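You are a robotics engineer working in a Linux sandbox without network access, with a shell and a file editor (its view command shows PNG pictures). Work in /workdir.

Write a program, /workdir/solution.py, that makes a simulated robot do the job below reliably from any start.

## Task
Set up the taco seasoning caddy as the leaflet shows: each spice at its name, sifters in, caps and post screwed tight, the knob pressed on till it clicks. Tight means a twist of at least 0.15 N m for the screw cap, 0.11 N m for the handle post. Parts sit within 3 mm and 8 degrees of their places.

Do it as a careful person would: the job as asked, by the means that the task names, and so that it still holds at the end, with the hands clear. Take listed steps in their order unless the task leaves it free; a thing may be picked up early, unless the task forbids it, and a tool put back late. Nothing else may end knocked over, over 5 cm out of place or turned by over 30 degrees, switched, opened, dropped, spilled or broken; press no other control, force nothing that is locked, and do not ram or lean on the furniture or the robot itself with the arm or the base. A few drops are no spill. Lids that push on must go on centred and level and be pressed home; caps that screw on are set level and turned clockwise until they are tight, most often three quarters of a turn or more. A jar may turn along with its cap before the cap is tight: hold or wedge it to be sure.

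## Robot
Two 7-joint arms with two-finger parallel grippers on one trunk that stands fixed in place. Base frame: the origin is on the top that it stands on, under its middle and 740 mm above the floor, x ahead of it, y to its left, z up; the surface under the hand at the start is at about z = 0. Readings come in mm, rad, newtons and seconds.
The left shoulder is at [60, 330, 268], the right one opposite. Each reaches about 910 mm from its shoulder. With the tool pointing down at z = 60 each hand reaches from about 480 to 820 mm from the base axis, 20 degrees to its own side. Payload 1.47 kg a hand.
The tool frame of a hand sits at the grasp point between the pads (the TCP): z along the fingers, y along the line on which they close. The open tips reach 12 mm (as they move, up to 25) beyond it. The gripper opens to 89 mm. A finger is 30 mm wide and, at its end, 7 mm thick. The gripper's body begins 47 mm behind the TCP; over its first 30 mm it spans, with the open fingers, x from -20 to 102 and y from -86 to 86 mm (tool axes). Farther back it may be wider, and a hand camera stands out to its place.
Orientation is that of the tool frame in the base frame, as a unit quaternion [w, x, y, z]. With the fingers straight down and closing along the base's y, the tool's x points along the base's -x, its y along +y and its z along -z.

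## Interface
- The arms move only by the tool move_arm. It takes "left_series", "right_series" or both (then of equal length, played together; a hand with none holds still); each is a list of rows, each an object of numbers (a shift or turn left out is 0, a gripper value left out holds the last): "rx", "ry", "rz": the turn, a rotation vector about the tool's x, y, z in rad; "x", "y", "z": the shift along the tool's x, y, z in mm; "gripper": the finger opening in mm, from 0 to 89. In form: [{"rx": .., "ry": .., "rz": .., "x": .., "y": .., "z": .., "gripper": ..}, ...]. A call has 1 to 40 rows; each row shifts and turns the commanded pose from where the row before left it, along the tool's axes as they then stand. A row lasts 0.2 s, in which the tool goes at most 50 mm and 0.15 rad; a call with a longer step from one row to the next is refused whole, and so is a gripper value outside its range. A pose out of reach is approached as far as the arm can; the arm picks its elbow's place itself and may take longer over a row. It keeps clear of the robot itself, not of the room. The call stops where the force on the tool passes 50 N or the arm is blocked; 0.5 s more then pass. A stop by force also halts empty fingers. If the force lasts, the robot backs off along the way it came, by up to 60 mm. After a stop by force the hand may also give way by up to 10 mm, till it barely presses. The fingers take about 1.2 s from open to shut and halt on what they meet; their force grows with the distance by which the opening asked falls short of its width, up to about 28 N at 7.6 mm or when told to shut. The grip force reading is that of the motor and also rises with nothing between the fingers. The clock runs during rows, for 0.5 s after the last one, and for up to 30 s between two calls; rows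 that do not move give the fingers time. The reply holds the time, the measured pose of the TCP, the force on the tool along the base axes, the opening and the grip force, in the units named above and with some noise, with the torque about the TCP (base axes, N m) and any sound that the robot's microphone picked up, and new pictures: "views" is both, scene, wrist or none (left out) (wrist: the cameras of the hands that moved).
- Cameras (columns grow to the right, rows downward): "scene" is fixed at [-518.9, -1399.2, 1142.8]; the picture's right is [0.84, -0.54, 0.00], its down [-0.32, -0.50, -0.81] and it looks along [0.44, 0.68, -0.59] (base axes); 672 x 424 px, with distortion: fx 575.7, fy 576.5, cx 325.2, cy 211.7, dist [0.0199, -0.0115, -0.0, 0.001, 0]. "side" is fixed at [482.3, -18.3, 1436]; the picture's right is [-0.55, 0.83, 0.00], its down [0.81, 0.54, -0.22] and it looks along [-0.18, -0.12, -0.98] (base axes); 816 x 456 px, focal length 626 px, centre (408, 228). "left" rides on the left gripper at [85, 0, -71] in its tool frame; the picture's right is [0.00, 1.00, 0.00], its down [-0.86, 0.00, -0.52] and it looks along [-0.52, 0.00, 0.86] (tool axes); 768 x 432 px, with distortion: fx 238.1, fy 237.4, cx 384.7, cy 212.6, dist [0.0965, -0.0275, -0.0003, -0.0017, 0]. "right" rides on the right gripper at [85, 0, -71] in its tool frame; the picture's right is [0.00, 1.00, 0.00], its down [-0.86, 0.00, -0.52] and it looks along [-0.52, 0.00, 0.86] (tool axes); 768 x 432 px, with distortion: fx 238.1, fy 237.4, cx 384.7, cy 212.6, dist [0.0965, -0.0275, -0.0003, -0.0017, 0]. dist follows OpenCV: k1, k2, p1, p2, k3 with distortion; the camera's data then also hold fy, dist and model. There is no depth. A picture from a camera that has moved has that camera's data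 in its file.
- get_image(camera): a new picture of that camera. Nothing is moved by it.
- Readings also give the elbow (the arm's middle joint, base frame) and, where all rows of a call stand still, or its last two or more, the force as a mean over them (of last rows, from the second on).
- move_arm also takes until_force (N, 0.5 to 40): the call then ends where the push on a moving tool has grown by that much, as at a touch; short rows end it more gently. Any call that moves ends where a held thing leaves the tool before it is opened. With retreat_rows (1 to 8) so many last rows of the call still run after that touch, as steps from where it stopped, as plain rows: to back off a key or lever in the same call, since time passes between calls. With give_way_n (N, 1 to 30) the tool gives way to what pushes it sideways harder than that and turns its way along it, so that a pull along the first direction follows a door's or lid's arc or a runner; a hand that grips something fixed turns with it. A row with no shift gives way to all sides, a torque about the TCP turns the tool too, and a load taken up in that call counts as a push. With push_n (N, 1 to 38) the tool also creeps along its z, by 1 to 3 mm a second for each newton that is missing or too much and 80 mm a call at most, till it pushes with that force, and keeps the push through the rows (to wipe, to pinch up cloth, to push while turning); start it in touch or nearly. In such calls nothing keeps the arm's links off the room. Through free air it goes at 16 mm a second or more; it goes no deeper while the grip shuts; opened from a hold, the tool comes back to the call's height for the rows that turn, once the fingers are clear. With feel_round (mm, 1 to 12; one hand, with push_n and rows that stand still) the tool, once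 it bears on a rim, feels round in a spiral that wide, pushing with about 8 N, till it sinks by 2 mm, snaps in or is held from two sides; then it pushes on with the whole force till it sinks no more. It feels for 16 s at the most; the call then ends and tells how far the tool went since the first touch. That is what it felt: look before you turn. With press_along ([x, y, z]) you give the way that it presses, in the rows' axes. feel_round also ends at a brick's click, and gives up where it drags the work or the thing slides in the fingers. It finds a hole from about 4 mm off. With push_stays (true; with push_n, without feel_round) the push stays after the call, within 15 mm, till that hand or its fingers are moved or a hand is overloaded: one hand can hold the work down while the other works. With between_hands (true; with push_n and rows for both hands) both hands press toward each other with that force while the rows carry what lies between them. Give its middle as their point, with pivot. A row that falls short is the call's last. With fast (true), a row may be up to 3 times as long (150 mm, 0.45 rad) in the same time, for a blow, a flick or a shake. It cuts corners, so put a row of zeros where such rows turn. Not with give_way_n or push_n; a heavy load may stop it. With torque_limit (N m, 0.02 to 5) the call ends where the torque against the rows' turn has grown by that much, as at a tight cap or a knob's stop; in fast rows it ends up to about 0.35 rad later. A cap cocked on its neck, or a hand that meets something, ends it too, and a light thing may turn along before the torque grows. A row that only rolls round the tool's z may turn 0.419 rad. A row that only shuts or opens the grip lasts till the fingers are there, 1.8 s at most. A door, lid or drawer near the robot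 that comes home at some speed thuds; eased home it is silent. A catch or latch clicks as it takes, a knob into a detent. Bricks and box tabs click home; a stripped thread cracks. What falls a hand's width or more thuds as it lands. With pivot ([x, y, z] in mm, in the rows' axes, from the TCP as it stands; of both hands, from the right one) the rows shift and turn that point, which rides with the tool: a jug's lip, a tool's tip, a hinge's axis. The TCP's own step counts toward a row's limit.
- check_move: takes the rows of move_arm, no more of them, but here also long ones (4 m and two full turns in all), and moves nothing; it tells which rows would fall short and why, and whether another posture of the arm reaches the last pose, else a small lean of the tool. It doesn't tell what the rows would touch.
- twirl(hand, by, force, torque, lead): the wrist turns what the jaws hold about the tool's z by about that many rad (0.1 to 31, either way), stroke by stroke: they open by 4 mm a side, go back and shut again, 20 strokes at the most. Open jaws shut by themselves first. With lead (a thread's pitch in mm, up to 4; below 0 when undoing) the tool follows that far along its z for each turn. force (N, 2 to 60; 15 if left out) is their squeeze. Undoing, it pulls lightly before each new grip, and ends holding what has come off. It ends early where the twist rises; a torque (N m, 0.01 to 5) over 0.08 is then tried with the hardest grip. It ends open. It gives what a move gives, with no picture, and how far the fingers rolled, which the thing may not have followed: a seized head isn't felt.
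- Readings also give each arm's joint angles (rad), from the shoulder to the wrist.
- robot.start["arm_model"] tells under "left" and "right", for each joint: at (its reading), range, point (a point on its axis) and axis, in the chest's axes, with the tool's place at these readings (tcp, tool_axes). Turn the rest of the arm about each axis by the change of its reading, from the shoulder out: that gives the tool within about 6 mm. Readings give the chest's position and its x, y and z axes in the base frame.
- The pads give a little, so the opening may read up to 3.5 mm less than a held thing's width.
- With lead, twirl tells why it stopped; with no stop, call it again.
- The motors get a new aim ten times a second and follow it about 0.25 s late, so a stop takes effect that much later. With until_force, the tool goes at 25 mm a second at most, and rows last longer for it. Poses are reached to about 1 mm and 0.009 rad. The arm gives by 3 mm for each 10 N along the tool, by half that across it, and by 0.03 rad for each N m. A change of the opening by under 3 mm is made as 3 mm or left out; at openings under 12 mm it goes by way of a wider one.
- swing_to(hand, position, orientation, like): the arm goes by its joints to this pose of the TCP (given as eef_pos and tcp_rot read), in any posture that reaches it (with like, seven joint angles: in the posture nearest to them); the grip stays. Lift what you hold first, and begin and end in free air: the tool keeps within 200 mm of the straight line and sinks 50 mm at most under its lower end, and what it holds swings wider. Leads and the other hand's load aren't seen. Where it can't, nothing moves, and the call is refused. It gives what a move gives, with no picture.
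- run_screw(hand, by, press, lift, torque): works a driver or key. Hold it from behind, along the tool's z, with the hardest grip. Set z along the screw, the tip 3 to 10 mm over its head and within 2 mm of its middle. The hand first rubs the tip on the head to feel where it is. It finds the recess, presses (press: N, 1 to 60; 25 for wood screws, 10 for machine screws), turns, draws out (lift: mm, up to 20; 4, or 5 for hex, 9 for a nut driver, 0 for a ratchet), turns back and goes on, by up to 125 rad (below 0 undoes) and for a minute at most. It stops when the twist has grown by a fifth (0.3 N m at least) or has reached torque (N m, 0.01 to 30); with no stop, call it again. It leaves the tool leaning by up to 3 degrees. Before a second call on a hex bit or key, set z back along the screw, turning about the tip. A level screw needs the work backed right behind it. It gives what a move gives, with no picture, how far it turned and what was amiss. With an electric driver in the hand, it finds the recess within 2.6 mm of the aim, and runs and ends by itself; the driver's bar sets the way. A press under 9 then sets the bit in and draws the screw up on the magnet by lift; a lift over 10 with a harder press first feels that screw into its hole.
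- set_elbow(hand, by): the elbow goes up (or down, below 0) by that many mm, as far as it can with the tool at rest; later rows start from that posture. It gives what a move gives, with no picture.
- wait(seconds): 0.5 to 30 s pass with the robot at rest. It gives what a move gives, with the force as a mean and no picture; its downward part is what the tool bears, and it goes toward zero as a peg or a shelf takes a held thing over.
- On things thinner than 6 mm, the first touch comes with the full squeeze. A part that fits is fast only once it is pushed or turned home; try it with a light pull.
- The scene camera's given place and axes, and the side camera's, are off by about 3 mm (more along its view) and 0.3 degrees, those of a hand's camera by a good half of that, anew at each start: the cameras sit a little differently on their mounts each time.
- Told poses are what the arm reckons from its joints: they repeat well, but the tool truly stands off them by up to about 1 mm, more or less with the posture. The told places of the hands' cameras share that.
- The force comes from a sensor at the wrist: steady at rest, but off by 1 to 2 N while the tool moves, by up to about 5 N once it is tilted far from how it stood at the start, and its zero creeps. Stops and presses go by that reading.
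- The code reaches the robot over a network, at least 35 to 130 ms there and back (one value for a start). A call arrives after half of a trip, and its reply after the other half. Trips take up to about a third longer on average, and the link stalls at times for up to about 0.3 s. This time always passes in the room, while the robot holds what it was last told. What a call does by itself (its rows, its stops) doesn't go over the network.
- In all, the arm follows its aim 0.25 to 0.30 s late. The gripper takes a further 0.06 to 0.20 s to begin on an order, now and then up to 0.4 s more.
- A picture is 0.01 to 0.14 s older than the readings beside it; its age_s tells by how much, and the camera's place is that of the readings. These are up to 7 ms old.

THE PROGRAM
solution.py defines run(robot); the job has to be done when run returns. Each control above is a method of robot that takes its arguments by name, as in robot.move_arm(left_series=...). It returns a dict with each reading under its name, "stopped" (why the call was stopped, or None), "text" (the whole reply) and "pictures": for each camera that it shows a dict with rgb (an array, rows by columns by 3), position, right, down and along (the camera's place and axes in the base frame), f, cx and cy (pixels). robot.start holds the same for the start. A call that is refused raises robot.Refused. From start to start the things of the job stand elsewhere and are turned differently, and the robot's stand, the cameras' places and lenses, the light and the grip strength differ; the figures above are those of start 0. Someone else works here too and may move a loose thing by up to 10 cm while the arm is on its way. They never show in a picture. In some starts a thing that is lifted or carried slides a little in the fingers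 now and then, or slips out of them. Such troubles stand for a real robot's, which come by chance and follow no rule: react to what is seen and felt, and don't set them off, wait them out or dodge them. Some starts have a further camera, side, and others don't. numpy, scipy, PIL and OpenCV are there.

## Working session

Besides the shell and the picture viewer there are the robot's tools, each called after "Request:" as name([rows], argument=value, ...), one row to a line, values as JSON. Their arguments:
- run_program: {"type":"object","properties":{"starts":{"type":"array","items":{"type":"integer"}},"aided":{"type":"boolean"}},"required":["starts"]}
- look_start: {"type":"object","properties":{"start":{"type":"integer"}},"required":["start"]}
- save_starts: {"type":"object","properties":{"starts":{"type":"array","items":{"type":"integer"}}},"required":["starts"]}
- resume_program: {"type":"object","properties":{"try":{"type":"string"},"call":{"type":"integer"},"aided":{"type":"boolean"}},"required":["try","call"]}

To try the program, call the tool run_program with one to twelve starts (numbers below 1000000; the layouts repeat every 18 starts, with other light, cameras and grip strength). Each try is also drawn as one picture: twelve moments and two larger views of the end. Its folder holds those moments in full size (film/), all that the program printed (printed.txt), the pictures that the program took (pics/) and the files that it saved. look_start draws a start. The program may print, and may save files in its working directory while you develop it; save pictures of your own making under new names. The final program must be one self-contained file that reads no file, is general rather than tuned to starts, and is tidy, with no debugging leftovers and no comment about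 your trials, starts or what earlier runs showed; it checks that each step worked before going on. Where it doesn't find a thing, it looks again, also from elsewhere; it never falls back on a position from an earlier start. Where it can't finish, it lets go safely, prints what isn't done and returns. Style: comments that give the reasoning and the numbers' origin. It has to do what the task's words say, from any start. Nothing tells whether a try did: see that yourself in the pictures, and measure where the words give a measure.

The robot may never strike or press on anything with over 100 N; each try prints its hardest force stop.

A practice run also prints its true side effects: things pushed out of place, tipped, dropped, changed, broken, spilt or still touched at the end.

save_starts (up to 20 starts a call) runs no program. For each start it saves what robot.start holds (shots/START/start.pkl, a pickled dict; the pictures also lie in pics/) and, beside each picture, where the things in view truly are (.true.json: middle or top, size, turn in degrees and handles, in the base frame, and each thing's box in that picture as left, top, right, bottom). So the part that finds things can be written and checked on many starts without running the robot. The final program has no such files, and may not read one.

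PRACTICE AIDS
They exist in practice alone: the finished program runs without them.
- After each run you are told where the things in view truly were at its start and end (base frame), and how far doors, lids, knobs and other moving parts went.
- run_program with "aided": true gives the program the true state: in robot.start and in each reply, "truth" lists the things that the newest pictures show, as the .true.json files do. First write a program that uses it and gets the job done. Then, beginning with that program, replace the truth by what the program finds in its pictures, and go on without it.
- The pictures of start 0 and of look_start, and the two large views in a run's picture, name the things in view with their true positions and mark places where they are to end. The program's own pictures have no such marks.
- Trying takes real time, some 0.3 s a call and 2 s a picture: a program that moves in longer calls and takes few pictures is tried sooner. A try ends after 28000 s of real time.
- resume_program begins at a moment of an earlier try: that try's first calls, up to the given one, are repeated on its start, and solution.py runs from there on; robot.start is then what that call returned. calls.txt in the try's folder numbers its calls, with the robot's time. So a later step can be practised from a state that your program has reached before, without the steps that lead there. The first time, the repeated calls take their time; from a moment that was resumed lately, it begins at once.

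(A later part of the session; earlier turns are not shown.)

View /workdir/tmp/v.png

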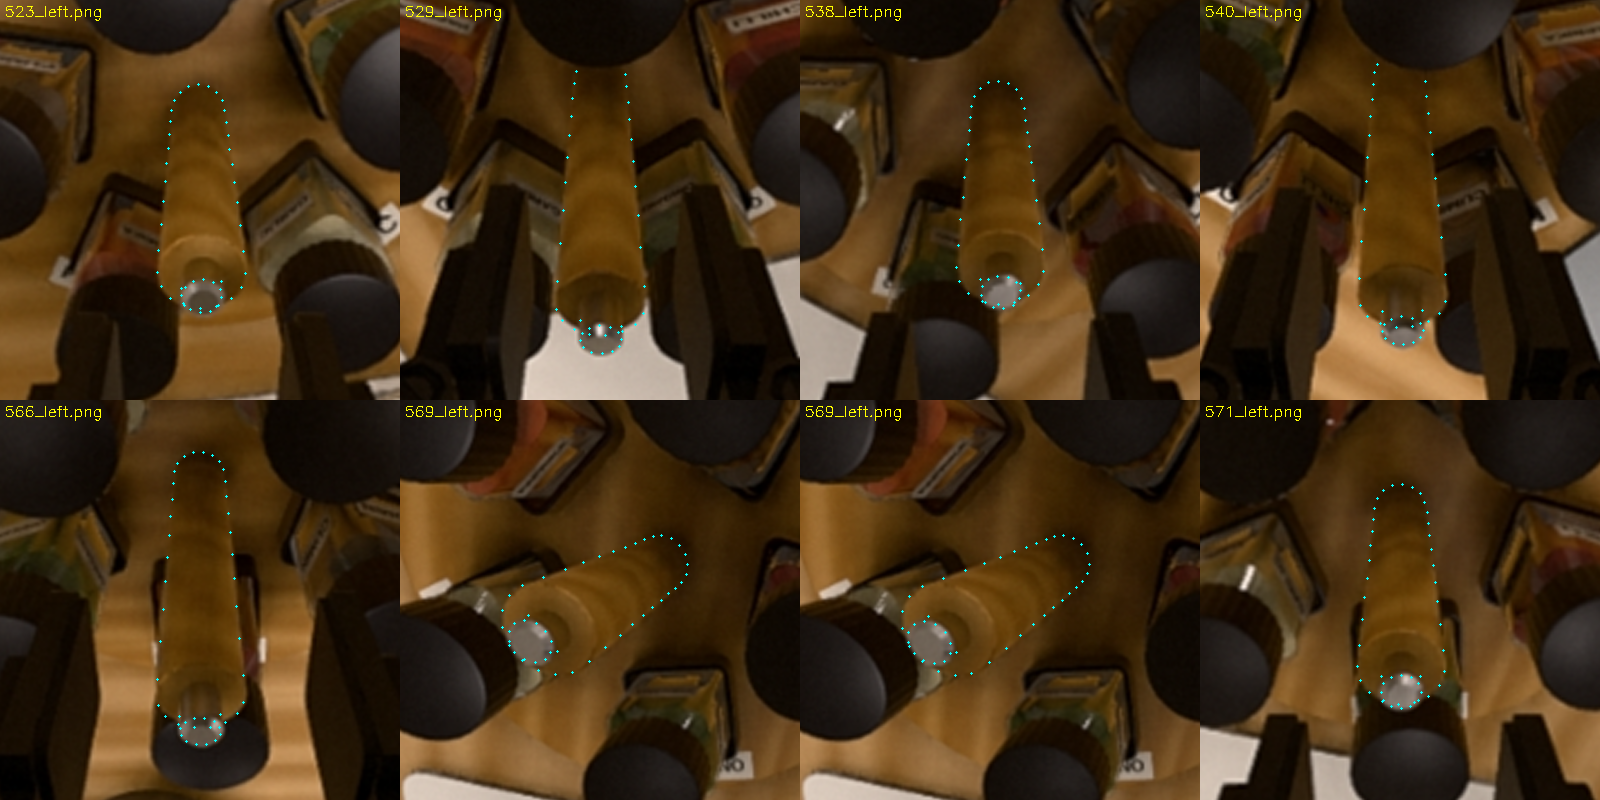

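```bash
cd /workdir && wc -l src/*.py && cat src/80_work.py
```

```text
    95 src/00_head.py
    36 src/10_edges.py
    98 src/15_models.py
   200 src/20_shot.py
   187 src/30_find.py
   201 src/40_arm.py
   131 src/50_room.py
   324 src/60_plan.py
   200 src/70_look.py
   356 src/80_work.py
   191 src/90_job.py
  2019 total

# ---------------------------------------------------------------- handling the parts

class Slot:
    """A place on the caddy that takes one part."""

    def __init__(self, room, kind, name, place, below=None):
        self.room, self.kind, self.name, self.place, self.below = room, kind, name, place, below
        self.part, self.above, self.done, self.tries = None, None, False, 0
        if below:
            below.above = self

    def seats(self, height):
        """The poses of a part in this slot with its foot at that height, one for each spin."""
        T = self.room.caddy @ self.place
        return [pose((*T[:2, 3], height), T[:3, :3] @ about_z(spin)) for spin in spins(self.kind)]

    @property
    def beside(self):
        """The parts that this one goes onto."""
        return [self.below.part] + self.below.beside if self.below and self.below.part else []

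    @property
    def riders(self):
        """The finished slots on top of this one, from the lowest up."""
        return [self.above] + self.above.riders if self.above and self.above.done else []

    @property
    def model(self):
        """How this slot's part looks; a sifter or cap that is on a shaker hides its mouth and its spice."""
        model = self.kind.model
        if not self.riders:
            return model
        top = self.riders[-1].kind
        return np.vstack([model[model[:, 2] < 57], placed(top.model, pose((top.home - self.kind.home) * UP))])

    def fill(self, part, height):
        room = self.room
        self.part, part.name, part.T = part, self.name, self.seats(height)[0]
        room.mounted[part] = np.linalg.inv(room.caddy) @ part.T
        room.parts += [s.part for s in (self, *self.riders) if s.part not in room.parts]

    def finish(self, part):
        self.fill(part, self.kind.home)
        self.done = True

    def empty(self):
        room = self.room
        room.mounted.pop(self.part, None)
        room.parts = [p for p in room.parts if all(p is not s.part for s in self.riders)]
        self.part, self.done = None, False


def squared(kind, grasp):
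    """Shutting the fingers centres a part between the pads and turns it square to them."""
    axis, across = unit(grasp[:3, 2] * (1, 0, 1)), np.array([0, 1, 0])
    height = ((finger_reach(kind.width) - kind.depth) * UP - grasp[:3, 3]) @ grasp[:3, 2]
    pinch = apply(grasp, height * UP) * (1, 0, 1)
    return pose(pinch - height * axis, np.c_[np.cross(across, axis), across, axis])


class Worker:
    """The steps that touch a part. Each raises Trouble if it did not work."""

    def __init__(self, arm, room, scout, planner):
        self.arm, self.room, self.scout, self.planner = arm, room, scout, planner

    def plan(self, part, slot, near=None):
        return self.planner.grasp(self.arm, part, slot.seats(part.kind.rest), slot.beside, near)

    def pick(self, part, slot, plan):
        """Grasps and lifts the part. Tells whether it can go straight in."""
        part.kept, seen = False, Part(part.kind, part.T)
        try:
            straight = self.close_in(part, slot, plan)
        except Trouble as trouble:
            # Next time another grasp is to be tried, and if the arm was not at fault, another find.
            self.planner.failed.append(plan[0])
            if not isinstance(trouble, NoWay):
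                self.scout.doubts.append(seen)
            raise
        # The post is carried so high that it cannot come down on the table while it is still between the pads.
        self.arm.rise(45 if part.kind is POST else 25)
        if straight:
            self.check_hold(self.arm.look())
        return straight

    def close_in(self, part, slot, plan):
        """Looks at the part from ever closer, corrects the grasp each time, and shuts the fingers."""
        arm, scout, kind = self.arm, self.scout, part.kind
        for _ in range(3):
            T, play, straight = plan
            hover = backed(T, approach(kind))
            high = scout.lifted(arm, hover)
            # The first picture is taken from 80 mm aside: two lines of sight fix the height.
            aside = [shifted(high, about_z(bearing(T[:, 0]))[:, :2] @ (-50, way * 60)) for way in (-1, 1)]
            aside.sort(key=lambda A: abs(norm(A[:2, 3] - arm.base) - 380))
            shots = scout.visit(arm, aside + [high], 1)
            if not shots:
                raise NoWay(f'the hand cannot get over the {part.name}')
            arm.move(high, hover, opening=kind.width + play)
            shots.append(arm.look())
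            scout.refit(part, slot.model, shots)
            plan = self.plan(part, slot, T)
            if plan is None:
                scout.hemmed.append(Part(kind, part.T))
                raise NoWay(f'there is no way to grasp the {part.name}')
            if angle_between(plan[0], T) < 0.4:
                break
        else:
            raise Trouble(f'the pose of the {part.name} is unclear')
        T, play, straight = plan
        arm.move(backed(T, approach(kind) - 10), opening=kind.width + play)
        self.reach_in(T, part)
        scout.refit(part, slot.model, shots + [arm.look()])
        self.take_hold(part)
        return straight

    def reach_in(self, T, part):
        if self.arm.feel((T - self.arm.aim)[:3, 3], 5):
            raise Trouble(f'the fingers met something on their way to the {part.name}')

    def take_hold(self, part):
        arm = self.arm
        arm.grip(0)
        if abs(arm.opening - part.kind.width) > 3.5:
            raise Trouble(f'the fingers shut to {arm.opening:.0f} mm, which is not the width of the {part.name}')
        arm.hold(part, squared(part.kind, np.linalg.inv(arm.tool) @ part.T))

    def rescue(self, part):
        """Gets a part that cannot be properly grasped into the open, by a push or a rough pinch."""
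        arm, scout, kind = self.arm, self.scout, part.kind
        scout.doubts.append(Part(kind, part.T))
        scout.refit(part, kind.model, scout.views(arm, part.centre) or [arm.look()])
        scout.doubts.pop()
        plan = self.planner.rescue(arm, part)
        if plan is None:
            raise Trouble(f'there is no way to get the {part.name} free')
        T, opening, stroke = plan
        self.planner.failed.append(T)       # if the part is still there afterwards, another way is to be tried
        scout.travel(arm, scout.lifted(arm, backed(T, 80)))
        arm.move(backed(T, 80), opening=opening)
        self.reach_in(T, part)
        if stroke is not None:
            arm.feel(stroke, 6)
            return arm.move(shifted(arm.aim, -0.1 * stroke))
        arm.grip(0)
        if arm.opening < 6:
            raise Trouble(f'the fingers missed the {part.name}')
        # How it has turned between the pads is not known; it is carried as if upright and set down by feel.
        arm.hold(part, np.linalg.inv(arm.tool) @ pose(part.centre - kind.middle, about_z(yaw_of(T))))
        arm.rise(35)
        self.lay_down()

    def foot(self):
        return (self.arm.tool @ self.arm.held[1])[:3, 3]

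    def bring(self, goal):
        """Takes the held part to this tool pose. Tells whether there was a free way."""
        arm = self.arm
        part, grasp = arm.held
        balls = np.vstack([hand_balls(part.kind.width), held_balls(part, grasp)])
        for _ in range(3):
            way = self.planner.route(arm, goal, balls, self.room.things([part]) + self.room.ground())
            if way is None:
                break
            try:
                arm.move(*way)
                return True
            except FellShort:
                # The arm is folded too tightly this near its foot; higher up it has more room.
                arm.rise(25)
        return False

    def carry(self, goals):
        """Takes the held part to the first of these tool poses that can be reached."""
        aim = self.arm.aim
        if aim[0, 3] < 150:     # beside the trunk there is no room to turn the hand
            self.bring(pose((240, aim[1, 3], SAFE), aim[:3, :3]))
        if not any(self.bring(goal) for goal in itertools.islice(goals, 12)):
            raise NoWay(f'there is no free way for the {self.arm.held[0].name}')

    def check_hold(self, shot):
        """A part may slide down between the pads, or drop onto the table and be caught again further up.
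        A short slide is allowed for. After a long one the part may hang askew, and has to be taken anew."""
        arm = self.arm
        part, grasp = arm.held
        kind, T = part.kind, arm.tool @ grasp
        model = POST_TOP if kind is POST else kind.model
        slides = np.arange(0, kind.height - kind.pinch + kind.depth - 6, 3)
        fits = np.array([fit(model, shifted(T, -d * UP), [shot], (kind is POST, kind is POST, 3))[0] for d in slides])
        *means, unmoved = support(model, np.array([*fits, T]), [shot])[0]
        seen = max(means) > 0.22
        slide = (T - fits[np.argmax(means)])[2, 3] if seen and max(means) > 1.6 * unmoved else 0
        part.T = shifted(T, -slide * UP)
        arm.held = part, np.linalg.inv(arm.tool) @ part.T
        if slide > 10 or (kind is POST and not seen):
            raise Trouble(f'the {part.name} has slid in the fingers')

    def let_go(self):
        arm = self.arm
        part, grasp = arm.held
        part.T, arm.held = arm.tool @ grasp, None
        arm.grip(part.kind.width + 9)
        arm.move(backed(arm.aim, approach(part.kind)), step=15)

    def lay_down(self):
        """Sets the held part on a free place of the table; if there is no way to one, right where it is."""
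        arm = self.arm
        part, grasp = arm.held
        with contextlib.suppress(NoWay):
            self.carry(shifted(T, 20 * UP) for T in self.planner.put_downs(arm, part, grasp, tips(part.kind)))
        arm.feel(-(apply(arm.aim @ grasp, part.kind.hull)[:, 2].min() + 30) * UP, 3)
        self.let_go()

    def free_hand(self):
        """Puts down what the hand holds, if anything, and lifts it clear."""
        arm = self.arm
        if arm.slipped:
            (part, grasp), arm.slipped = arm.slipped, None
            arm.grip(0)
            # It may still hang in the fingers, askew or by its neck, and up to 25 mm lower than before.
            if arm.opening > 6:
                arm.hold(part, shifted(grasp, 25 * UP))
        if arm.held:
            arm.rise(20)
            return self.lay_down()
        arm.grip(min(89, arm.opening + 12))
        if arm.aim[2, 3] < SAFE - 5:
            arm.rise(60)

    def insert(self, slot):
        """Brings the held part over its slot and feels it in."""
        arm, kind = self.arm, slot.kind
        goals = self.planner.settings(arm, *arm.held, slot.seats(kind.rest), slot.beside, gap=-2)
        self.carry([shifted(T, (kind.rim + 14 - kind.rest) * UP) for T in goals])
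        shot = arm.look()
        self.check_hold(shot)
        if not self.scout.follow_caddy([shot]):
            raise Trouble('the caddy is not where it was')
        part, grasp = arm.held
        seat = max(slot.seats(kind.rim + 8), key=lambda T: T[:3, 0] @ part.T[:3, 0])
        arm.heard = ''
        # Feeling round finds a hole from 3 mm off; the ring of further tries widens that to 6.
        for offset in np.vstack([np.zeros(2), circle(3.5, 5)]):
            arm.move(shifted(seat @ np.linalg.inv(grasp), (*offset, 0)), step=5)
            if not arm.feel((kind.rest - kind.rim - 16) * UP, 6 if kind is SHAKER else 4):
                raise Trouble(f'the {part.name} meets nothing where its seat should be')
            # A cap passes the sifter first and the neck next, and may catch on each.
            last = np.inf
            while kind.rest + kind.slack < self.foot()[2] < last - 1.5:
                last = self.foot()[2]
                arm.push([{}] * 3, 8, feel_round=3)
                arm.ease(8)
            if self.foot()[2] <= kind.rest + kind.slack:
                return
            arm.move(shifted(arm.aim, (kind.rim + 5 - self.foot()[2]) * UP), step=5)
        raise Trouble(f'the {part.name} does not go in')

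    def start_thread(self, torque):
        """Turns the held part clockwise about its own axis as far as the wrist goes, pressing lightly."""
        arm = self.arm
        axis = pose(self.foot())
        angles = np.arange(0.14, 2.2 - arm.sense * arm.joints[6], 0.14)
        turned = [axis @ pose(R=about_z(-a)) @ np.linalg.inv(axis) @ arm.aim for a in angles]
        arm.push(arm.rows(turned, 30)[:40], 6, torque_limit=torque)
        arm.aim = arm.tool

    def tool_over(self, slot, height, opening, roll):
        """A pose straight above the slot, with the last joint as near to that angle as the room allows."""
        rated = []
        for seat in slot.seats(height):
            T = pointing(seat[:3, 3], bearing(seat[:, 0]))
            joints = self.arm.solve(T)
            if joints is not None:
                least = clearance(hand_balls(opening), T, self.room.things([slot.part, *slot.beside]))[0]
                rated.append((abs(joints[6] - roll) + max(0, 6 - least), T))
        if not rated:
            raise Trouble(f'the {slot.name} is out of reach')
        return min(rated, key=lambda r: r[0])[1]

    def press(self, slot):
        """Presses a sifter or the knob home with the fingertips, 14 mm apart."""
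        arm, kind = self.arm, slot.kind
        T = self.tool_over(slot, kind.home + kind.height + finger_reach(14), 14, arm.joints[6])

        def is_home():
            return 'snap' in arm.heard if kind is KNOB else arm.tool[2, 3] < T[2, 3] + 1.2

        self.scout.travel(arm, shifted(T, 45 * UP))
        arm.move(shifted(T, 15 * UP), step=6, opening=14)
        if not arm.feel(-20 * UP, 4):
            raise Trouble(f'the {slot.name} is not to be felt')
        # The arm bends outwards under the load; giving way sideways keeps that from tipping the work.
        arm.play([{}] * 12, push_n=38, give_way_n=2)
        if not is_home():
            arm.play([{'z': 1}] * 4 + [{}] * 3)     # 7 N more, still under the robot's stop at 50
        home = is_home()
        arm.ease(38)
        arm.move(shifted(arm.aim, 45 * UP), step=8, opening=50)
        if not home:
            raise Trouble(f'the {slot.name} has not gone home')

    def screw(self, slot):
        """Grasps a cap or the post straight from above and turns it till it is tight."""
        arm, kind, part = self.arm, slot.kind, slot.part
        T = self.tool_over(slot, part.T[2, 3] + kind.pinch + finger_reach(kind.width) - kind.depth, kind.width + 12,
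                           -2 * arm.sense)
        self.scout.travel(arm, backed(T, approach(kind)))
        arm.grip(kind.width + 12)
        self.reach_in(T, part)
        self.take_hold(part)
        if kind is CAP:
            self.start_thread(kind.torque)
        arm.held = None
        reply = arm.call('twirl', hand=arm.name, by=25, force=20, torque=kind.torque, lead=kind.lead)
        arm.aim = arm.tool
        arm.move(backed(arm.aim, approach(kind)), step=15)
        if 'rose to the torque' not in reply['text']:
            raise Trouble(f'the {slot.name} did not come tight')

    def sitting(self, slot, shots):
        """The height at which the pictures show a part sitting straight in the slot, or None.
        A shaker that comes back with its sifter or cap on is judged by that, since it hides the spice."""
        top = [slot, *slot.riders][-1]
        kind, there = top.kind, top.seats(top.kind.rest)[0]
        self.scout.follow_caddy(shots)
        for shot in shots:
            shot.hide(self.room.blinds([p for p in self.room.parts if p.kind is kind and norm((p.T - there)[:3, 3]) < 20]))
        found = best_fit(kind, kind.model, [there, top.seats(kind.home)[0]], shots, lean=0.05)
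        off = (found.T - there)[:3, 3]
        seen = found.quality > 0.8 * kind.clear and found.rating > 4.5
        if seen and norm(off[:2]) < 3 and off[2] < kind.slack + 1 and tilt(found.T) < 6 * DEG:
            return found.T[2, 3] - kind.home + slot.kind.home
        return None

    def inspect(self, slot):
        """Looks at the slot from where the hand is, and once more from another side."""
        arm, point = self.arm, apply(slot.seats(slot.kind.rest)[0], slot.kind.middle)
        turned = wrap(bearing(arm.aim[:, 0]) - bearing(point[:2] - arm.base)) / DEG
        angles = sorted((-100, -50, 0, 50, 100), key=lambda a: abs(abs(a - turned) - 90))
        height = self.sitting(slot, [arm.look()] + self.scout.views(arm, point, angles, 1))
        if height is None:
            raise Trouble(f'the {slot.name} does not sit right')
        return height

    def fasten(self, slot):
        kind = slot.kind
        if kind in (SIFTER, KNOB):
            self.press(slot)
        elif kind in (CAP, POST):
            self.screw(slot)
        # A shaker has just been inspected, and a sifter's height is better felt than seen.
        if kind in (CAP, POST, KNOB) and self.inspect(slot) > kind.home + 2.5:
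            raise Trouble(f'the {slot.name} is not all the way down')
        slot.finish(slot.part)
```

```bash
cd /workdir && cat src/90_job.py
```

```text
# ---------------------------------------------------------------- the job

class Job:
    def __init__(self, robot):
        readings = dict(robot.start)
        self.left, self.right = self.arms = [Arm(robot, name, readings) for name in ('left', 'right')]
        self.room = Room(self.arms)
        self.scout, self.planner = Scout(self.room), Planner(self.room)
        self.workers = {arm: Worker(arm, self.room, self.scout, self.planner) for arm in self.arms}
        self.kinds = {self.left: (SHAKER, POST), self.right: (SIFTER, CAP, KNOB)}   # what lies on each side
        self.slots = []
        self.arm, self.slot = self.left, None       # the ones at work

    def use(self, arm):
        """Only one arm is over the table at a time."""
        if arm is not self.arm:
            self.scout.park(self.arm)
            self.arm = arm
        return self.workers[arm]

    def survey(self):
        scout, room, scans = self.scout, self.room, {arm: [] for arm in self.arms}
        for arm in sorted(self.arms, key=lambda a: a.side * a.aim[1, 3]):
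            arm.move(pointing((340, arm.side * 450, 280), bearing(arm.aim[:, 0])))
        for x in (340, 280, 400):
            for arm in self.arms:
                self.use(arm)
                scans[arm] += scout.scan(arm, x)
                learn_wood(arm.camera, scans[arm])
            if scout.find_furniture(scans[self.left] + scans[self.right]):
                break
        else:
            raise Trouble('the caddy, the leaflet or a mat is not to be seen')
        close = []
        for angles in ((-135, -45, 45, 135), (-90, 0, 90, 180)):
            for arm in sorted(self.arms, key=lambda a: a is not self.arm):
                self.use(arm)
                close += scout.calibrate(arm, angles)
            pockets, margin = read_pockets(room.caddy, close)
            if margin > 0.3:        # five labels clearly seen win by about 0.7
                break
        else:
            raise Trouble('the names on the caddy cannot be read')
        for spice, k in pockets.items():
            shaker = Slot(room, SHAKER, spice, POCKETS[k])
            sifter = Slot(room, SIFTER, 'sifter of ' + spice, POCKETS[k], shaker)
            self.slots += [shaker, sifter, Slot(room, CAP, 'cap of ' + spice, POCKETS[k], sifter)]
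        post = Slot(room, POST, 'post', np.eye(4))
        self.slots += [post, Slot(room, KNOB, 'knob', np.eye(4), post)]
        for arm in self.arms:
            scout.take_stock(scans[arm], self.kinds[arm], [arm.side])
        room.pegs = [cylinder(part.T, 3, 0, 10) for part in room.parts if part.kind is POST and tilt(part.T) < 0.1]

    def todo(self, kind):
        return sorted((s for s in self.slots if s.kind is kind and not s.done), key=lambda s: s.tries)

    def options(self, kind):
        """Yields open slots, each with a part and an arm for it. What has fallen onto the caddy has to
        go first; what gave trouble, tilts or lies comes last."""
        slots, loose = self.todo(kind), self.room.strays(kind) or self.room.loose(kind)
        pairs = [(s, p) for s in slots for p in loose if p.name == s.name] if kind is SHAKER else [(slots[0], p) for p in loose]
        pairs.sort(key=lambda sp: (sp[0].tries, tilt(sp[1].T) > 0.1, tilt(sp[1].T) > 0.8))
        for arm in sorted(self.arms, key=lambda a: kind not in self.kinds[a]):
            for slot, part in pairs:
                # An arm works on its own side and on the caddy, never under the other arm.
                if arm.side * (part.centre[1] - self.room.caddy[1, 3]) > -150:
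                    yield slot, part, arm

    def choose(self, kind):
        """The first of the options that has a grasp, with that grasp."""
        for slot, part, arm in self.options(kind):
            plan = self.workers[arm].plan(part, slot)
            if plan:
                return slot, part, arm, plan
        return None

    def make_room(self, kind):
        """Nothing can be grasped: gets a part into the open, or takes away a shaker that hems it in."""
        for self.slot, part, arm in self.options(kind):
            if self.planner.rescue(arm, part):
                self.use(arm).rescue(part)
                raise Trouble(f'the {part.name} was moved into the open')
        for part in self.room.strays(kind):
            shakers = [s for s in self.slots if s.kind is SHAKER and s.part]
            for slot in sorted(shakers, key=lambda s: norm((s.part.centre - part.centre)[:2])):
                if self.take_out(slot):
                    raise Trouble(f'the {slot.name} was taken out to get at the {part.name}')
        raise Lost(f'no {kind.name} is to be found or grasped')

    def take_out(self, slot):
        """Sets a shaker on the table with whatever is on it, if a hand can grasp it and has a place for it."""
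        shaker = slot.part
        slot.empty()
        for arm, worker in self.workers.items():
            plan = worker.plan(shaker, slot)
            if plan and next(self.planner.put_downs(arm, shaker, np.linalg.inv(plan[0]) @ shaker.T, [0]), None) is not None:
                self.slot = slot
                self.use(arm).pick(shaker, slot, plan)
                worker.lay_down()
                shaker.kept = shaker not in self.room.strays(SHAKER)
                return True
        slot.finish(shaker)
        return False

    def advance(self, kind):
        """Gets one more part of this kind into its slot and fastens it."""
        # Shakers that were taken out go back as soon as the part that was among them is on the table.
        dug_out = kind is not SHAKER and self.todo(SHAKER)
        if dug_out and not self.room.strays(kind):
            return self.advance(SHAKER)
        slot = next((s for s in self.todo(kind) if s.part), None)
        if slot is None:
            choice = self.choose(kind)
            if choice is None and not dug_out:
                self.search_all(kind)
                choice = self.choose(kind)
            if choice is None:
                return self.make_room(kind)
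            slot, part, arm, plan = choice
        self.slot = slot
        slot.tries += 1
        if slot.part is None:
            worker = self.use(arm)
            if not worker.pick(part, slot, plan) or dug_out:
                worker.lay_down()
                raise Trouble(f'the {part.name} was set down for a better grasp')
            worker.insert(slot)
            if kind is POST:
                worker.start_thread(kind.torque)
            worker.let_go()
            slot.fill(part, worker.inspect(slot))
        self.workers[self.arm].fasten(slot)

    def look_again(self, kind):
        """After any trouble: empties the hand, sees what the slot holds, and where all loose parts are."""
        arm, scout, slot = self.arm, self.scout, self.slot
        worker = self.workers[arm]
        worker.free_hand()
        shots = [arm.look()] + scout.views(arm, arm.tool[:3, 3] * (1, 1, 0)) + scout.scan(arm)
        scout.refind_caddy(shots)
        if slot and not slot.done:
            close = scout.views(arm, apply(slot.seats(slot.kind.rest)[0], slot.kind.middle)) or [arm.look()]
            height = worker.sitting(slot, close)
            slot.empty()
            if height is not None:
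                slot.fill(Part(slot.kind, np.eye(4)), height)
            shots += close
        scout.take_stock(shots, [k for k in KINDS if k is kind or k in self.kinds[arm] or self.todo(k) and k is SHAKER], [arm.side])

    def search_all(self, kind):
        """Looks over the whole table with both hands, from other places than before."""
        shots = []
        for arm in sorted(self.arms, key=lambda a: a is not self.arm):
            self.use(arm)
            shots += self.scout.scan(arm, 230) + self.scout.scan(arm, 450)
            shots += self.scout.views(arm, self.room.caddy[:3, 3] + 100 * UP, (-100, 0, 100), 3)
        self.scout.take_stock(shots, [kind], [1, -1])

    def run(self):
        """The leaflet's order: shakers, sifters, caps, post, knob."""
        self.survey()
        for kind in KINDS:
            upset, patience = False, 28
            while self.todo(kind):
                try:
                    if upset:
                        self.look_again(kind)
                    upset = False
                    self.advance(kind)
                except Trouble as trouble:
                    # Righting one fallen part may take four rounds; a fruitless search is hardly worth more than three.
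                    upset, patience = True, patience - (8 if isinstance(trouble, Lost) else 1)
                    if patience < 0:
                        raise
                    print(f'{trouble}; looking again')

    def leave(self):
        self.workers[self.arm].free_hand()
        self.scout.park(self.arm)


def run(robot):
    job = Job(robot)
    for step in (job.run, job.leave):
        try:
            step()
        except Exception as trouble:        # whatever it was, the hand is still to be emptied and drawn clear
            print(f'Stopped: {trouble}')
    missing = [slot.name for slot in job.slots if not slot.done] if job.slots else ['everything']
    print('Not done: ' + ', '.join(missing) if missing else 'The caddy is set up.')
```

```bash
cd /workdir && cat src/15_models.py src/30_find.py
```

```text
# ---------------------------------------------------------------- the things (measured on the product)
# A part's frame has its origin in the middle of its foot, z up its axis. The caddy's origin lies on
# the table under its stud, x towards a pocket.

FLOOR = 22.0            # height of the pockets' floor
MAT = 7.0               # thickness of the two mats
POCKETS = [pose(R=about_z(k * 72 * DEG)) @ pose((66, 0, FLOOR)) for k in range(5)]


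def caddy_model():
    pocket = np.vstack([prism(oblong(24.8, 24.8, 6.5, 2), 0, 16, 1, (1, 0, 1), spacing=12),
                        prism(oblong(21.8, 21.8, 4, 2)[::-1], 0, 16, 1, (1, 0, 1), spacing=12),
                        marking(oblong(8, 29) + (36, 0), 0, -1, spacing=12)])
    return np.vstack([placed(pocket, T) for T in POCKETS] + [marking(circle(115, 48), FLOOR, 0, 0.5, 20)])


def jar_model():
    """Clear glass: what shows is the body as far up as the spice goes, the mouth and the four labels."""
    label = marking(oblong(14.15, 6.6), 21.0, -1, 2, 5)
    on_face = pose((0, 0, 40.2), turn((90 * DEG, 0, 0)))
    return np.vstack([prism(oblong(20.5, 20.5, 6, 2), 0.3, 57.5, 0, (1, 1, 0), (0.3, 0, 0)), marking(circle(15.2, 16), 82.5, 0, 0.5),
                      prism(oblong(19.6, 19.6, 4, 2), 0, 57.5, 0, (0, 0, 0.7), (0, 0, 0.7))]
                     + [placed(label, pose(R=about_z(k * 90 * DEG)) @ on_face) for k in range(4)])


def jar_skin():
    """The spice shows from above, and on each side below the label."""
    side = grid((19,), (-8, 8), (14, 24), (1,), (0,), (0,)).reshape(-1, 3)
    return np.vstack([grid((-8, 0, 8), (-8, 0, 8), (56,), (0,), (0,), (1,))]
                     + [(side @ about_z(k * 90 * DEG)).reshape(-1, 6) for k in range(4)])


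def underside(radius, z, tone):
    """A ring on a face that looks down."""
    return placed(marking(circle(radius, 20), -z, tone), FLIPPED)


def sifter_model():
    """A flange with a hole in its middle, on a hollow plug. The plug shows only from 27 degrees or more
    off the axis, which is put in by tipping the normals at its rim downwards."""
    plug = prism(circle(14.4), 0, 7.5, -1, (0.7, 0.7, 0), (1, 0, 0))
    plug[:24, 8] = -0.5
    return np.vstack([prism(circle(17.25), 7.5, 13.7, 0, (0.7, 0.7, 1), (0.5, 0, 0.5)), plug,
                      marking(circle(1.75, 6), 13.7, 1), underside(10.2, 0, 1)])


class Kind:
    """One kind of part.

    Its looks: model; tints, its colours as Shot.tint gives them; skin, the points at which to read
    them, each with the way it faces (zero: any way); clear, the least edge support of a true find.
    Its grasp: width between the pads; pinch, the height on it that they close on; depth, how far
    the tips go past that; lean, the most the tool may lean against its axis when it is put in.
    Its seat, as heights of its foot over the table: rim, where it stops if it misses; rest, where
    it stops if it goes in, give or take slack; home, where it ends.
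    Its thread: lead, and torque, 1.6 times the task's, which covers the sensor's error."""

    def __init__(self, name, count, outline, height, skin, tints, **more):
        self.name, self.count, self.outline, self.height, self.tints = name, count, outline, height, np.array(tints)
        self.radius, self.square = outline[:, 0].max(), name == 'shaker'
        self.flat = height < 2 * self.radius
        self.skin = np.pad(skin, ((0, 0), (0, 6 - skin.shape[1])))
        self.hull = np.vstack([at_height(outline, 0), at_height(outline, height)])
        self.middle = np.array([0, 0, height / 2])
        self.__dict__.update(more)


FLIPPED = pose(R=turn((np.pi, 0, 0)))
CADDY = caddy_model()
# The leaflet is a tent card, 418 wide; its face rises 300 mm at 62 degrees from its foot, the origin.
LEAFLET_HULL = np.array([(x, y, z) for y in (-209, 209) for x, z in ((0, 0), (141, 265), (195, 0))], float)
LEAFLET_FACE = pose(R=turn((0, -62 * DEG, 0))) @ pose((150, 0, 0))
LEAFLET = placed(marking(oblong(150, 209), 0, -1, spacing=15), LEAFLET_FACE)
MATS = {1: (130, 115), -1: (135, 115)}  # half sizes of the white mat, on the left, and of the blue one
SPICES = dict(CHILLI=(-0.57, 0.72, 0.26), PAPRIKA=(-0.37, 0.44, 0.68), CUMIN=(-0.49, 0.02, 0.15),
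              GARLIC=(0.41, -0.21, -0.43), OREGANO=(-0.31, -0.37, 0.09))

SHAKER = Kind('shaker', 5, oblong(21, 21, 5), 82, jar_skin(), list(SPICES.values()), model=jar_model(), clear=0.18,
              width=42, pinch=48, depth=10, lean=40 * DEG, rim=38, rest=22, home=22, slack=7)
SIFTER = Kind('sifter', 5, circle(17.2, 12), 13.5, at_height(circle(13, 9), 11), [(0.65, -0.25, -0.68)],
              model=sifter_model(), clear=0.28,
              width=33.5, pinch=10, depth=5, lean=40 * DEG, rim=104, rest=100.5, home=96.5, slack=2)
CAP = Kind('cap', 5, circle(21.5, 12), 23, at_height(circle(11, 9), 12), [(-1.3, -0.2, -0.59)],
           model=np.vstack([prism(circle(21.4), 0.3, 23, 1, inner=(0, 0, 0.3)), underside(18.5, 0, 1)]), clear=0.36,
           width=42.5, pinch=13, depth=7, lean=45 * DEG, rim=108, rest=95.7, home=90, slack=4, torque=0.25, lead=3)
POST = Kind('post', 1, circle(11, 12), 137, grid((0,), (0,), np.linspace(20, 115, 9)), [(-0.27, 0.05, 0.41)],
            model=np.vstack([prism(circle(10.9, 16), 0.5, 126.5, 0, (2, 1, 1), spacing=14),
                             prism(circle(4.8, 12), 127, 136.5, 0, (0, 1, 1), (0, 0, 1))]), clear=0.3,
            width=22, pinch=100, depth=17, lean=15 * DEG, rim=36.4, rest=26, home=22, slack=4, torque=0.18, lead=1.25)
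# In the hand, the post's sides run along the fingers and say nothing; its shoulder and pin do.
POST_TOP = np.vstack([prism(circle(10.9), 120, 126.5, 0, (0, 0, 0), (0, 0, 1), 3), prism(circle(4.9, 16), 129, 135, 0, (0, 1, 0)),
                      prism(circle(3.3, 16), 136, 138, 0, (0, 0, 0), (0, 0, 1.5), 3)])
KNOB = Kind('knob', 1, circle(18, 12), 24, at_height(circle(10, 9), 12), [(-0.62, 0.99, 0.55)],
            model=np.vstack([prism(circle(18), 0, 24, 0), underside(5, 0, 1)]), clear=0.36,
            width=36, pinch=13, depth=6, lean=40 * DEG, rim=159, rest=148.2, home=147, slack=4)
KINDS = (SHAKER, SIFTER, CAP, POST, KNOB)


# ---------------------------------------------------------------- finding things

def learn_wood(camera, shots):
    """The table is the commonest brown thing in a survey; its colour is the reference for all others."""
    r, g, b = np.vstack([s.rgb[::4, ::4][s.clear[::4, ::4]] for s in shots]).T.astype(float)
    brown = (r > g) & (g > b) & (b < 0.6 * r) & (r > 50)
    camera.wood = np.median(np.c_[r, g, b][brown], 0)


def likeness(kind, points, shots, facing=np.zeros(3)):
    """From 0 to 1, how well each set of points (second last axis) has each of the kind's tints.
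    Shade mostly moves brightness; a hue scatters the more, the stronger it is."""
    scatter = (0.55, 0.12, 0.3) + np.abs(kind.tints) * (0, 0.2, 0.3)
    total, seen = 0.0, 0.0
    for shot in shots:
        match = np.exp(-0.5 * (((shot.tint(points)[..., None, :] - kind.tints) / scatter) ** 2).sum(-1))
        # Near pictures say more than far ones, and glass mirrors the room when seen at a slant.
        sight = shot.eye - points
        square = np.where(facing.any(-1), np.maximum((unit(sight) * facing).sum(-1) - 0.3, 0), 1)
        weight = np.isfinite(match) * (square / np.maximum(norm(sight), 150) ** 2)[..., None]
        total, seen = total + (np.nan_to_num(match) * weight).sum(-2), seen + weight.sum(-2)
    return total / (seen + 1e-6)


def attitudes(kind, tilts):
    """The ways a part can rest at these tilts (degrees) on a top at height 0, with its middle over the origin."""
    ways = []
    for angle in tilts:
        if angle % 180:
            yaws = range(0, 360, 10 if kind is POST else 20)
        else:
            yaws = range(0, 90, 15) if kind.square else (0,)
        ways += [about_z(yaw * DEG) @ turn((0, angle * DEG, 0)) for yaw in yaws]
    return np.array([pose(-R @ kind.middle * (1, 1, 0) - UP * (kind.hull @ R[2]).min(), R) for R in ways])


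class Part:
    def __init__(self, kind, T):
        self.kind, self.T = kind, T
        self.name = kind.name
        self.rating = self.quality = 0.0
        self.kept = False       # set aside by the robot, and not to be searched for

    @property
    def centre(self):
        return apply(self.T, self.kind.middle)

    @property
    def hull(self):
        return apply(self.T, self.kind.hull)

    def tints(self, shots):
        skin = self.kind.skin
        return likeness(self.kind, apply(self.T, skin[:, :3]), shots, skin[:, 3:] @ self.T[:3, :3].T)


def best_fit(kind, model, seeds, shots, reaches=(4, 3, 2, 1.5, 1, 1), lean=0.15):
    """Fits the model from each seed and returns the best supported result as a part."""
    spread = (4, 4, 4, lean, lean, 0.15 * kind.square)
    fits = np.array([fit(model, T, shots, spread, reaches, kind.height / 2, T[:3, :3])[0] for T in seeds])
    mean, root = support(model, fits, shots)
    i = np.argmax(mean * root)
    part = Part(kind, fits[i])
    part.quality = mean[i]
    part.rating = mean[i] * root[i] * np.sqrt(part.tints(shots).max())
    return part


def search(kind, places, shots, tilts):
    """Looks for parts resting at the given places (x, y, height of the top there). Colour picks the
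    places worth trying, the blurred edges rank them, and the ten best are fitted in full."""
    ways = attitudes(kind, tilts)
    inside = np.c_[circle(kind.radius / 2, 3), [apply(ways[0], kind.middle)[2]] * 3]
    places = places[likeness(kind, places[:, None] + inside, shots).max(-1) > 0.15]
    poses = np.zeros((0, 4, 4))
    for way in ways:
        there = np.tile(way, (len(places), 1, 1))
        there[:, :3, 3] += places
        if len(ways) * len(places) > 8000:      # a seventh of the edges does for a first sifting
            there = there[np.argsort(-np.prod(support(kind.model[::7], there, shots, 1), 0))[:8000 // len(ways)]]
        poses = np.concatenate([poses, there])
    score = np.prod(support(kind.model, poses, shots, 1), 0)
    centres = poses[:, :3, :3] @ kind.middle + poses[:, :3, 3]
    found = []
    while len(found) < 10 and (score > 1).any():
        near = norm(centres - centres[score.argmax()]) < max(kind.radius, 17)
        rivals = np.flatnonzero(near)[np.argsort(-score[near])[:5]]
        found.append(best_fit(kind, kind.model, poses[rivals], shots))
        score[near] = 0
    return found


def overlap(a, b):
    """Whether two finds cannot both be real, because their axes come too near each other."""
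    axes = [apply(p.T, p.kind.middle + np.outer(np.linspace(-1, 1, 9), UP) * max(p.kind.height / 2 - p.kind.radius, 0)) for p in (a, b)]
    return norm(axes[0][:, None] - axes[1]).min() < 0.75 * (a.kind.radius + b.kind.radius)


def lie_alike(a, b):
    """Whether two finds differ by no more than a far picture's error."""
    return norm(a.centre - b.centre) < 5 and a.T[:3, 2] @ b.T[:3, 2] > np.cos(12 * DEG)


def find(kind, places, shots, known):
    """The parts of a kind that the shots show, best first, apart from known ones."""
    # Standing; lying, also with one end up (a sifter on flange and plug, the post on a rim); leaning; upside down.
    lying = {SIFTER: (90, 67), POST: (90, 80, 100)}.get(kind, (90,))
    groups = [(0,), lying, (22, 45)] + ([(180, 157, 135)] if kind.flat else [])
    tried = []
    for tilts in groups:
        tried += search(kind, places, shots, tilts)
        found = []
        for part in sorted(tried, key=lambda p: -p.rating):
            # A flat part on its edge shows little outline; the right colour makes up for some of that.
            least = kind.clear * (0.8 if kind.flat and part.rating > 6.5 else 1)
            if part.rating > 4 and part.quality > least and not any(overlap(part, o) for o in [*found, *known]):
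                found.append(part)
        # A tall part that fits very well as it stands cannot be anything else.
        if not kind.flat and sum(p.quality > 1.7 * kind.clear for p in found) + sum(p.kind is kind for p in known) >= kind.count:
            break
    return found


def name_shakers(found, shots, taken=()):
    """Gives each spice that is still wanted the candidate that suits it best, all taken together."""
    merit = np.array([p.rating * p.tints(shots) / p.tints(shots).max() for p in found]).reshape(-1, len(SPICES))
    merit[:, [spice in taken for spice in SPICES]] = 0
    named = []
    for i, k in zip(*linear_sum_assignment(-np.log(np.maximum(merit, 3)))):
        if merit[i, k] > 3:
            found[i].name = list(SPICES)[k]
            named.append(found[i])
    return named


def flat_poses(xyyaw):
    poses = np.tile(np.eye(4), (len(xyyaw), 1, 1))
    poses[:, :2, 3], poses[:, :3, :3] = xyyaw[:, :2], about_z(xyyaw[:, 2])
    return poses


def find_standing(model, xyyaw, shots):
    """The best pose of a large thing that stands on the table, and its support."""
    poses = flat_poses(xyyaw)
    best = np.argsort(-np.prod(support(model[::len(model) // 60], poses, shots, 2), 0))[:8]
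    fits = np.array([fit(model, T, shots, (8, 8, 0, 0, 0, 0.1), (6, 4, 3, 2, 1))[0] for T in poses[best]])
    mean, root = support(model, fits, shots)
    return fits[np.argmax(mean * root)], mean[np.argmax(mean * root)]


def reads_as(grey, word):
    """How well dark lettering, three pixels to the mm, matches the word in plain bold capitals."""
    font = ImageFont.load_default(60)
    sheet = Image.new('L', (500, 100))
    ImageDraw.Draw(sheet).text((10, 10), word, 255, font, stroke_width=2, stroke_fill=255)
    letters = np.float32(sheet.crop(sheet.getbbox()))

    def strokes(image):
        return cv2.GaussianBlur(image, (0, 0), 1.5) - cv2.GaussianBlur(image, (0, 0), 6)

    # The words fill 46 to 54 mm of the label's 58; a capital is about 0.95 as wide as it is high.
    sizes = [(w, round(w / len(word) / aspect)) for w in range(138, 163, 3) for aspect in (0.8, 0.95)]
    patterns = (np.pad(cv2.resize(letters, size, interpolation=cv2.INTER_AREA), 3) for size in sizes)
    return max(cv2.matchTemplate(-strokes(grey), strokes(p), cv2.TM_CCOEFF_NORMED).max() for p in patterns)


def read_pockets(caddy, shots):
    """Reads the label on the rim before each pocket. Returns each spice's pocket number, and by
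    how much this reading beats the next best one."""
    match = np.zeros((5, 5))
    # The label's middle lies 36 mm out from the pocket's, and the letters' feet point outwards.
    on_label = grid(36 + np.arange(-24, 25) / 3, np.arange(-87, 88) / 3, (0,))
    for k, pocket in enumerate(POCKETS):
        T = caddy @ pocket
        points = apply(T, on_label)
        # The pocket's wall hides the label from a camera on its inner side.
        usable = [s for s in shots if s.sees(s.pixels(points), 50).all()]
        if usable:
            shot = max(usable, key=lambda s: unit(s.eye - points.mean(0)) @ (T[:3, 0] + UP))
            grey = np.float32(sample(shot.rgb, shot.pixels(points)).mean(-1).reshape(49, -1))
            match[:, k] = [reads_as(grey, word) for word in SPICES]
    orders = np.array(list(itertools.permutations(range(5))))
    totals = match[np.arange(5), orders].sum(1)
    second, best = np.argsort(totals)[-2:]
    return dict(zip(SPICES, orders[best])), totals[best] - totals[second]
```

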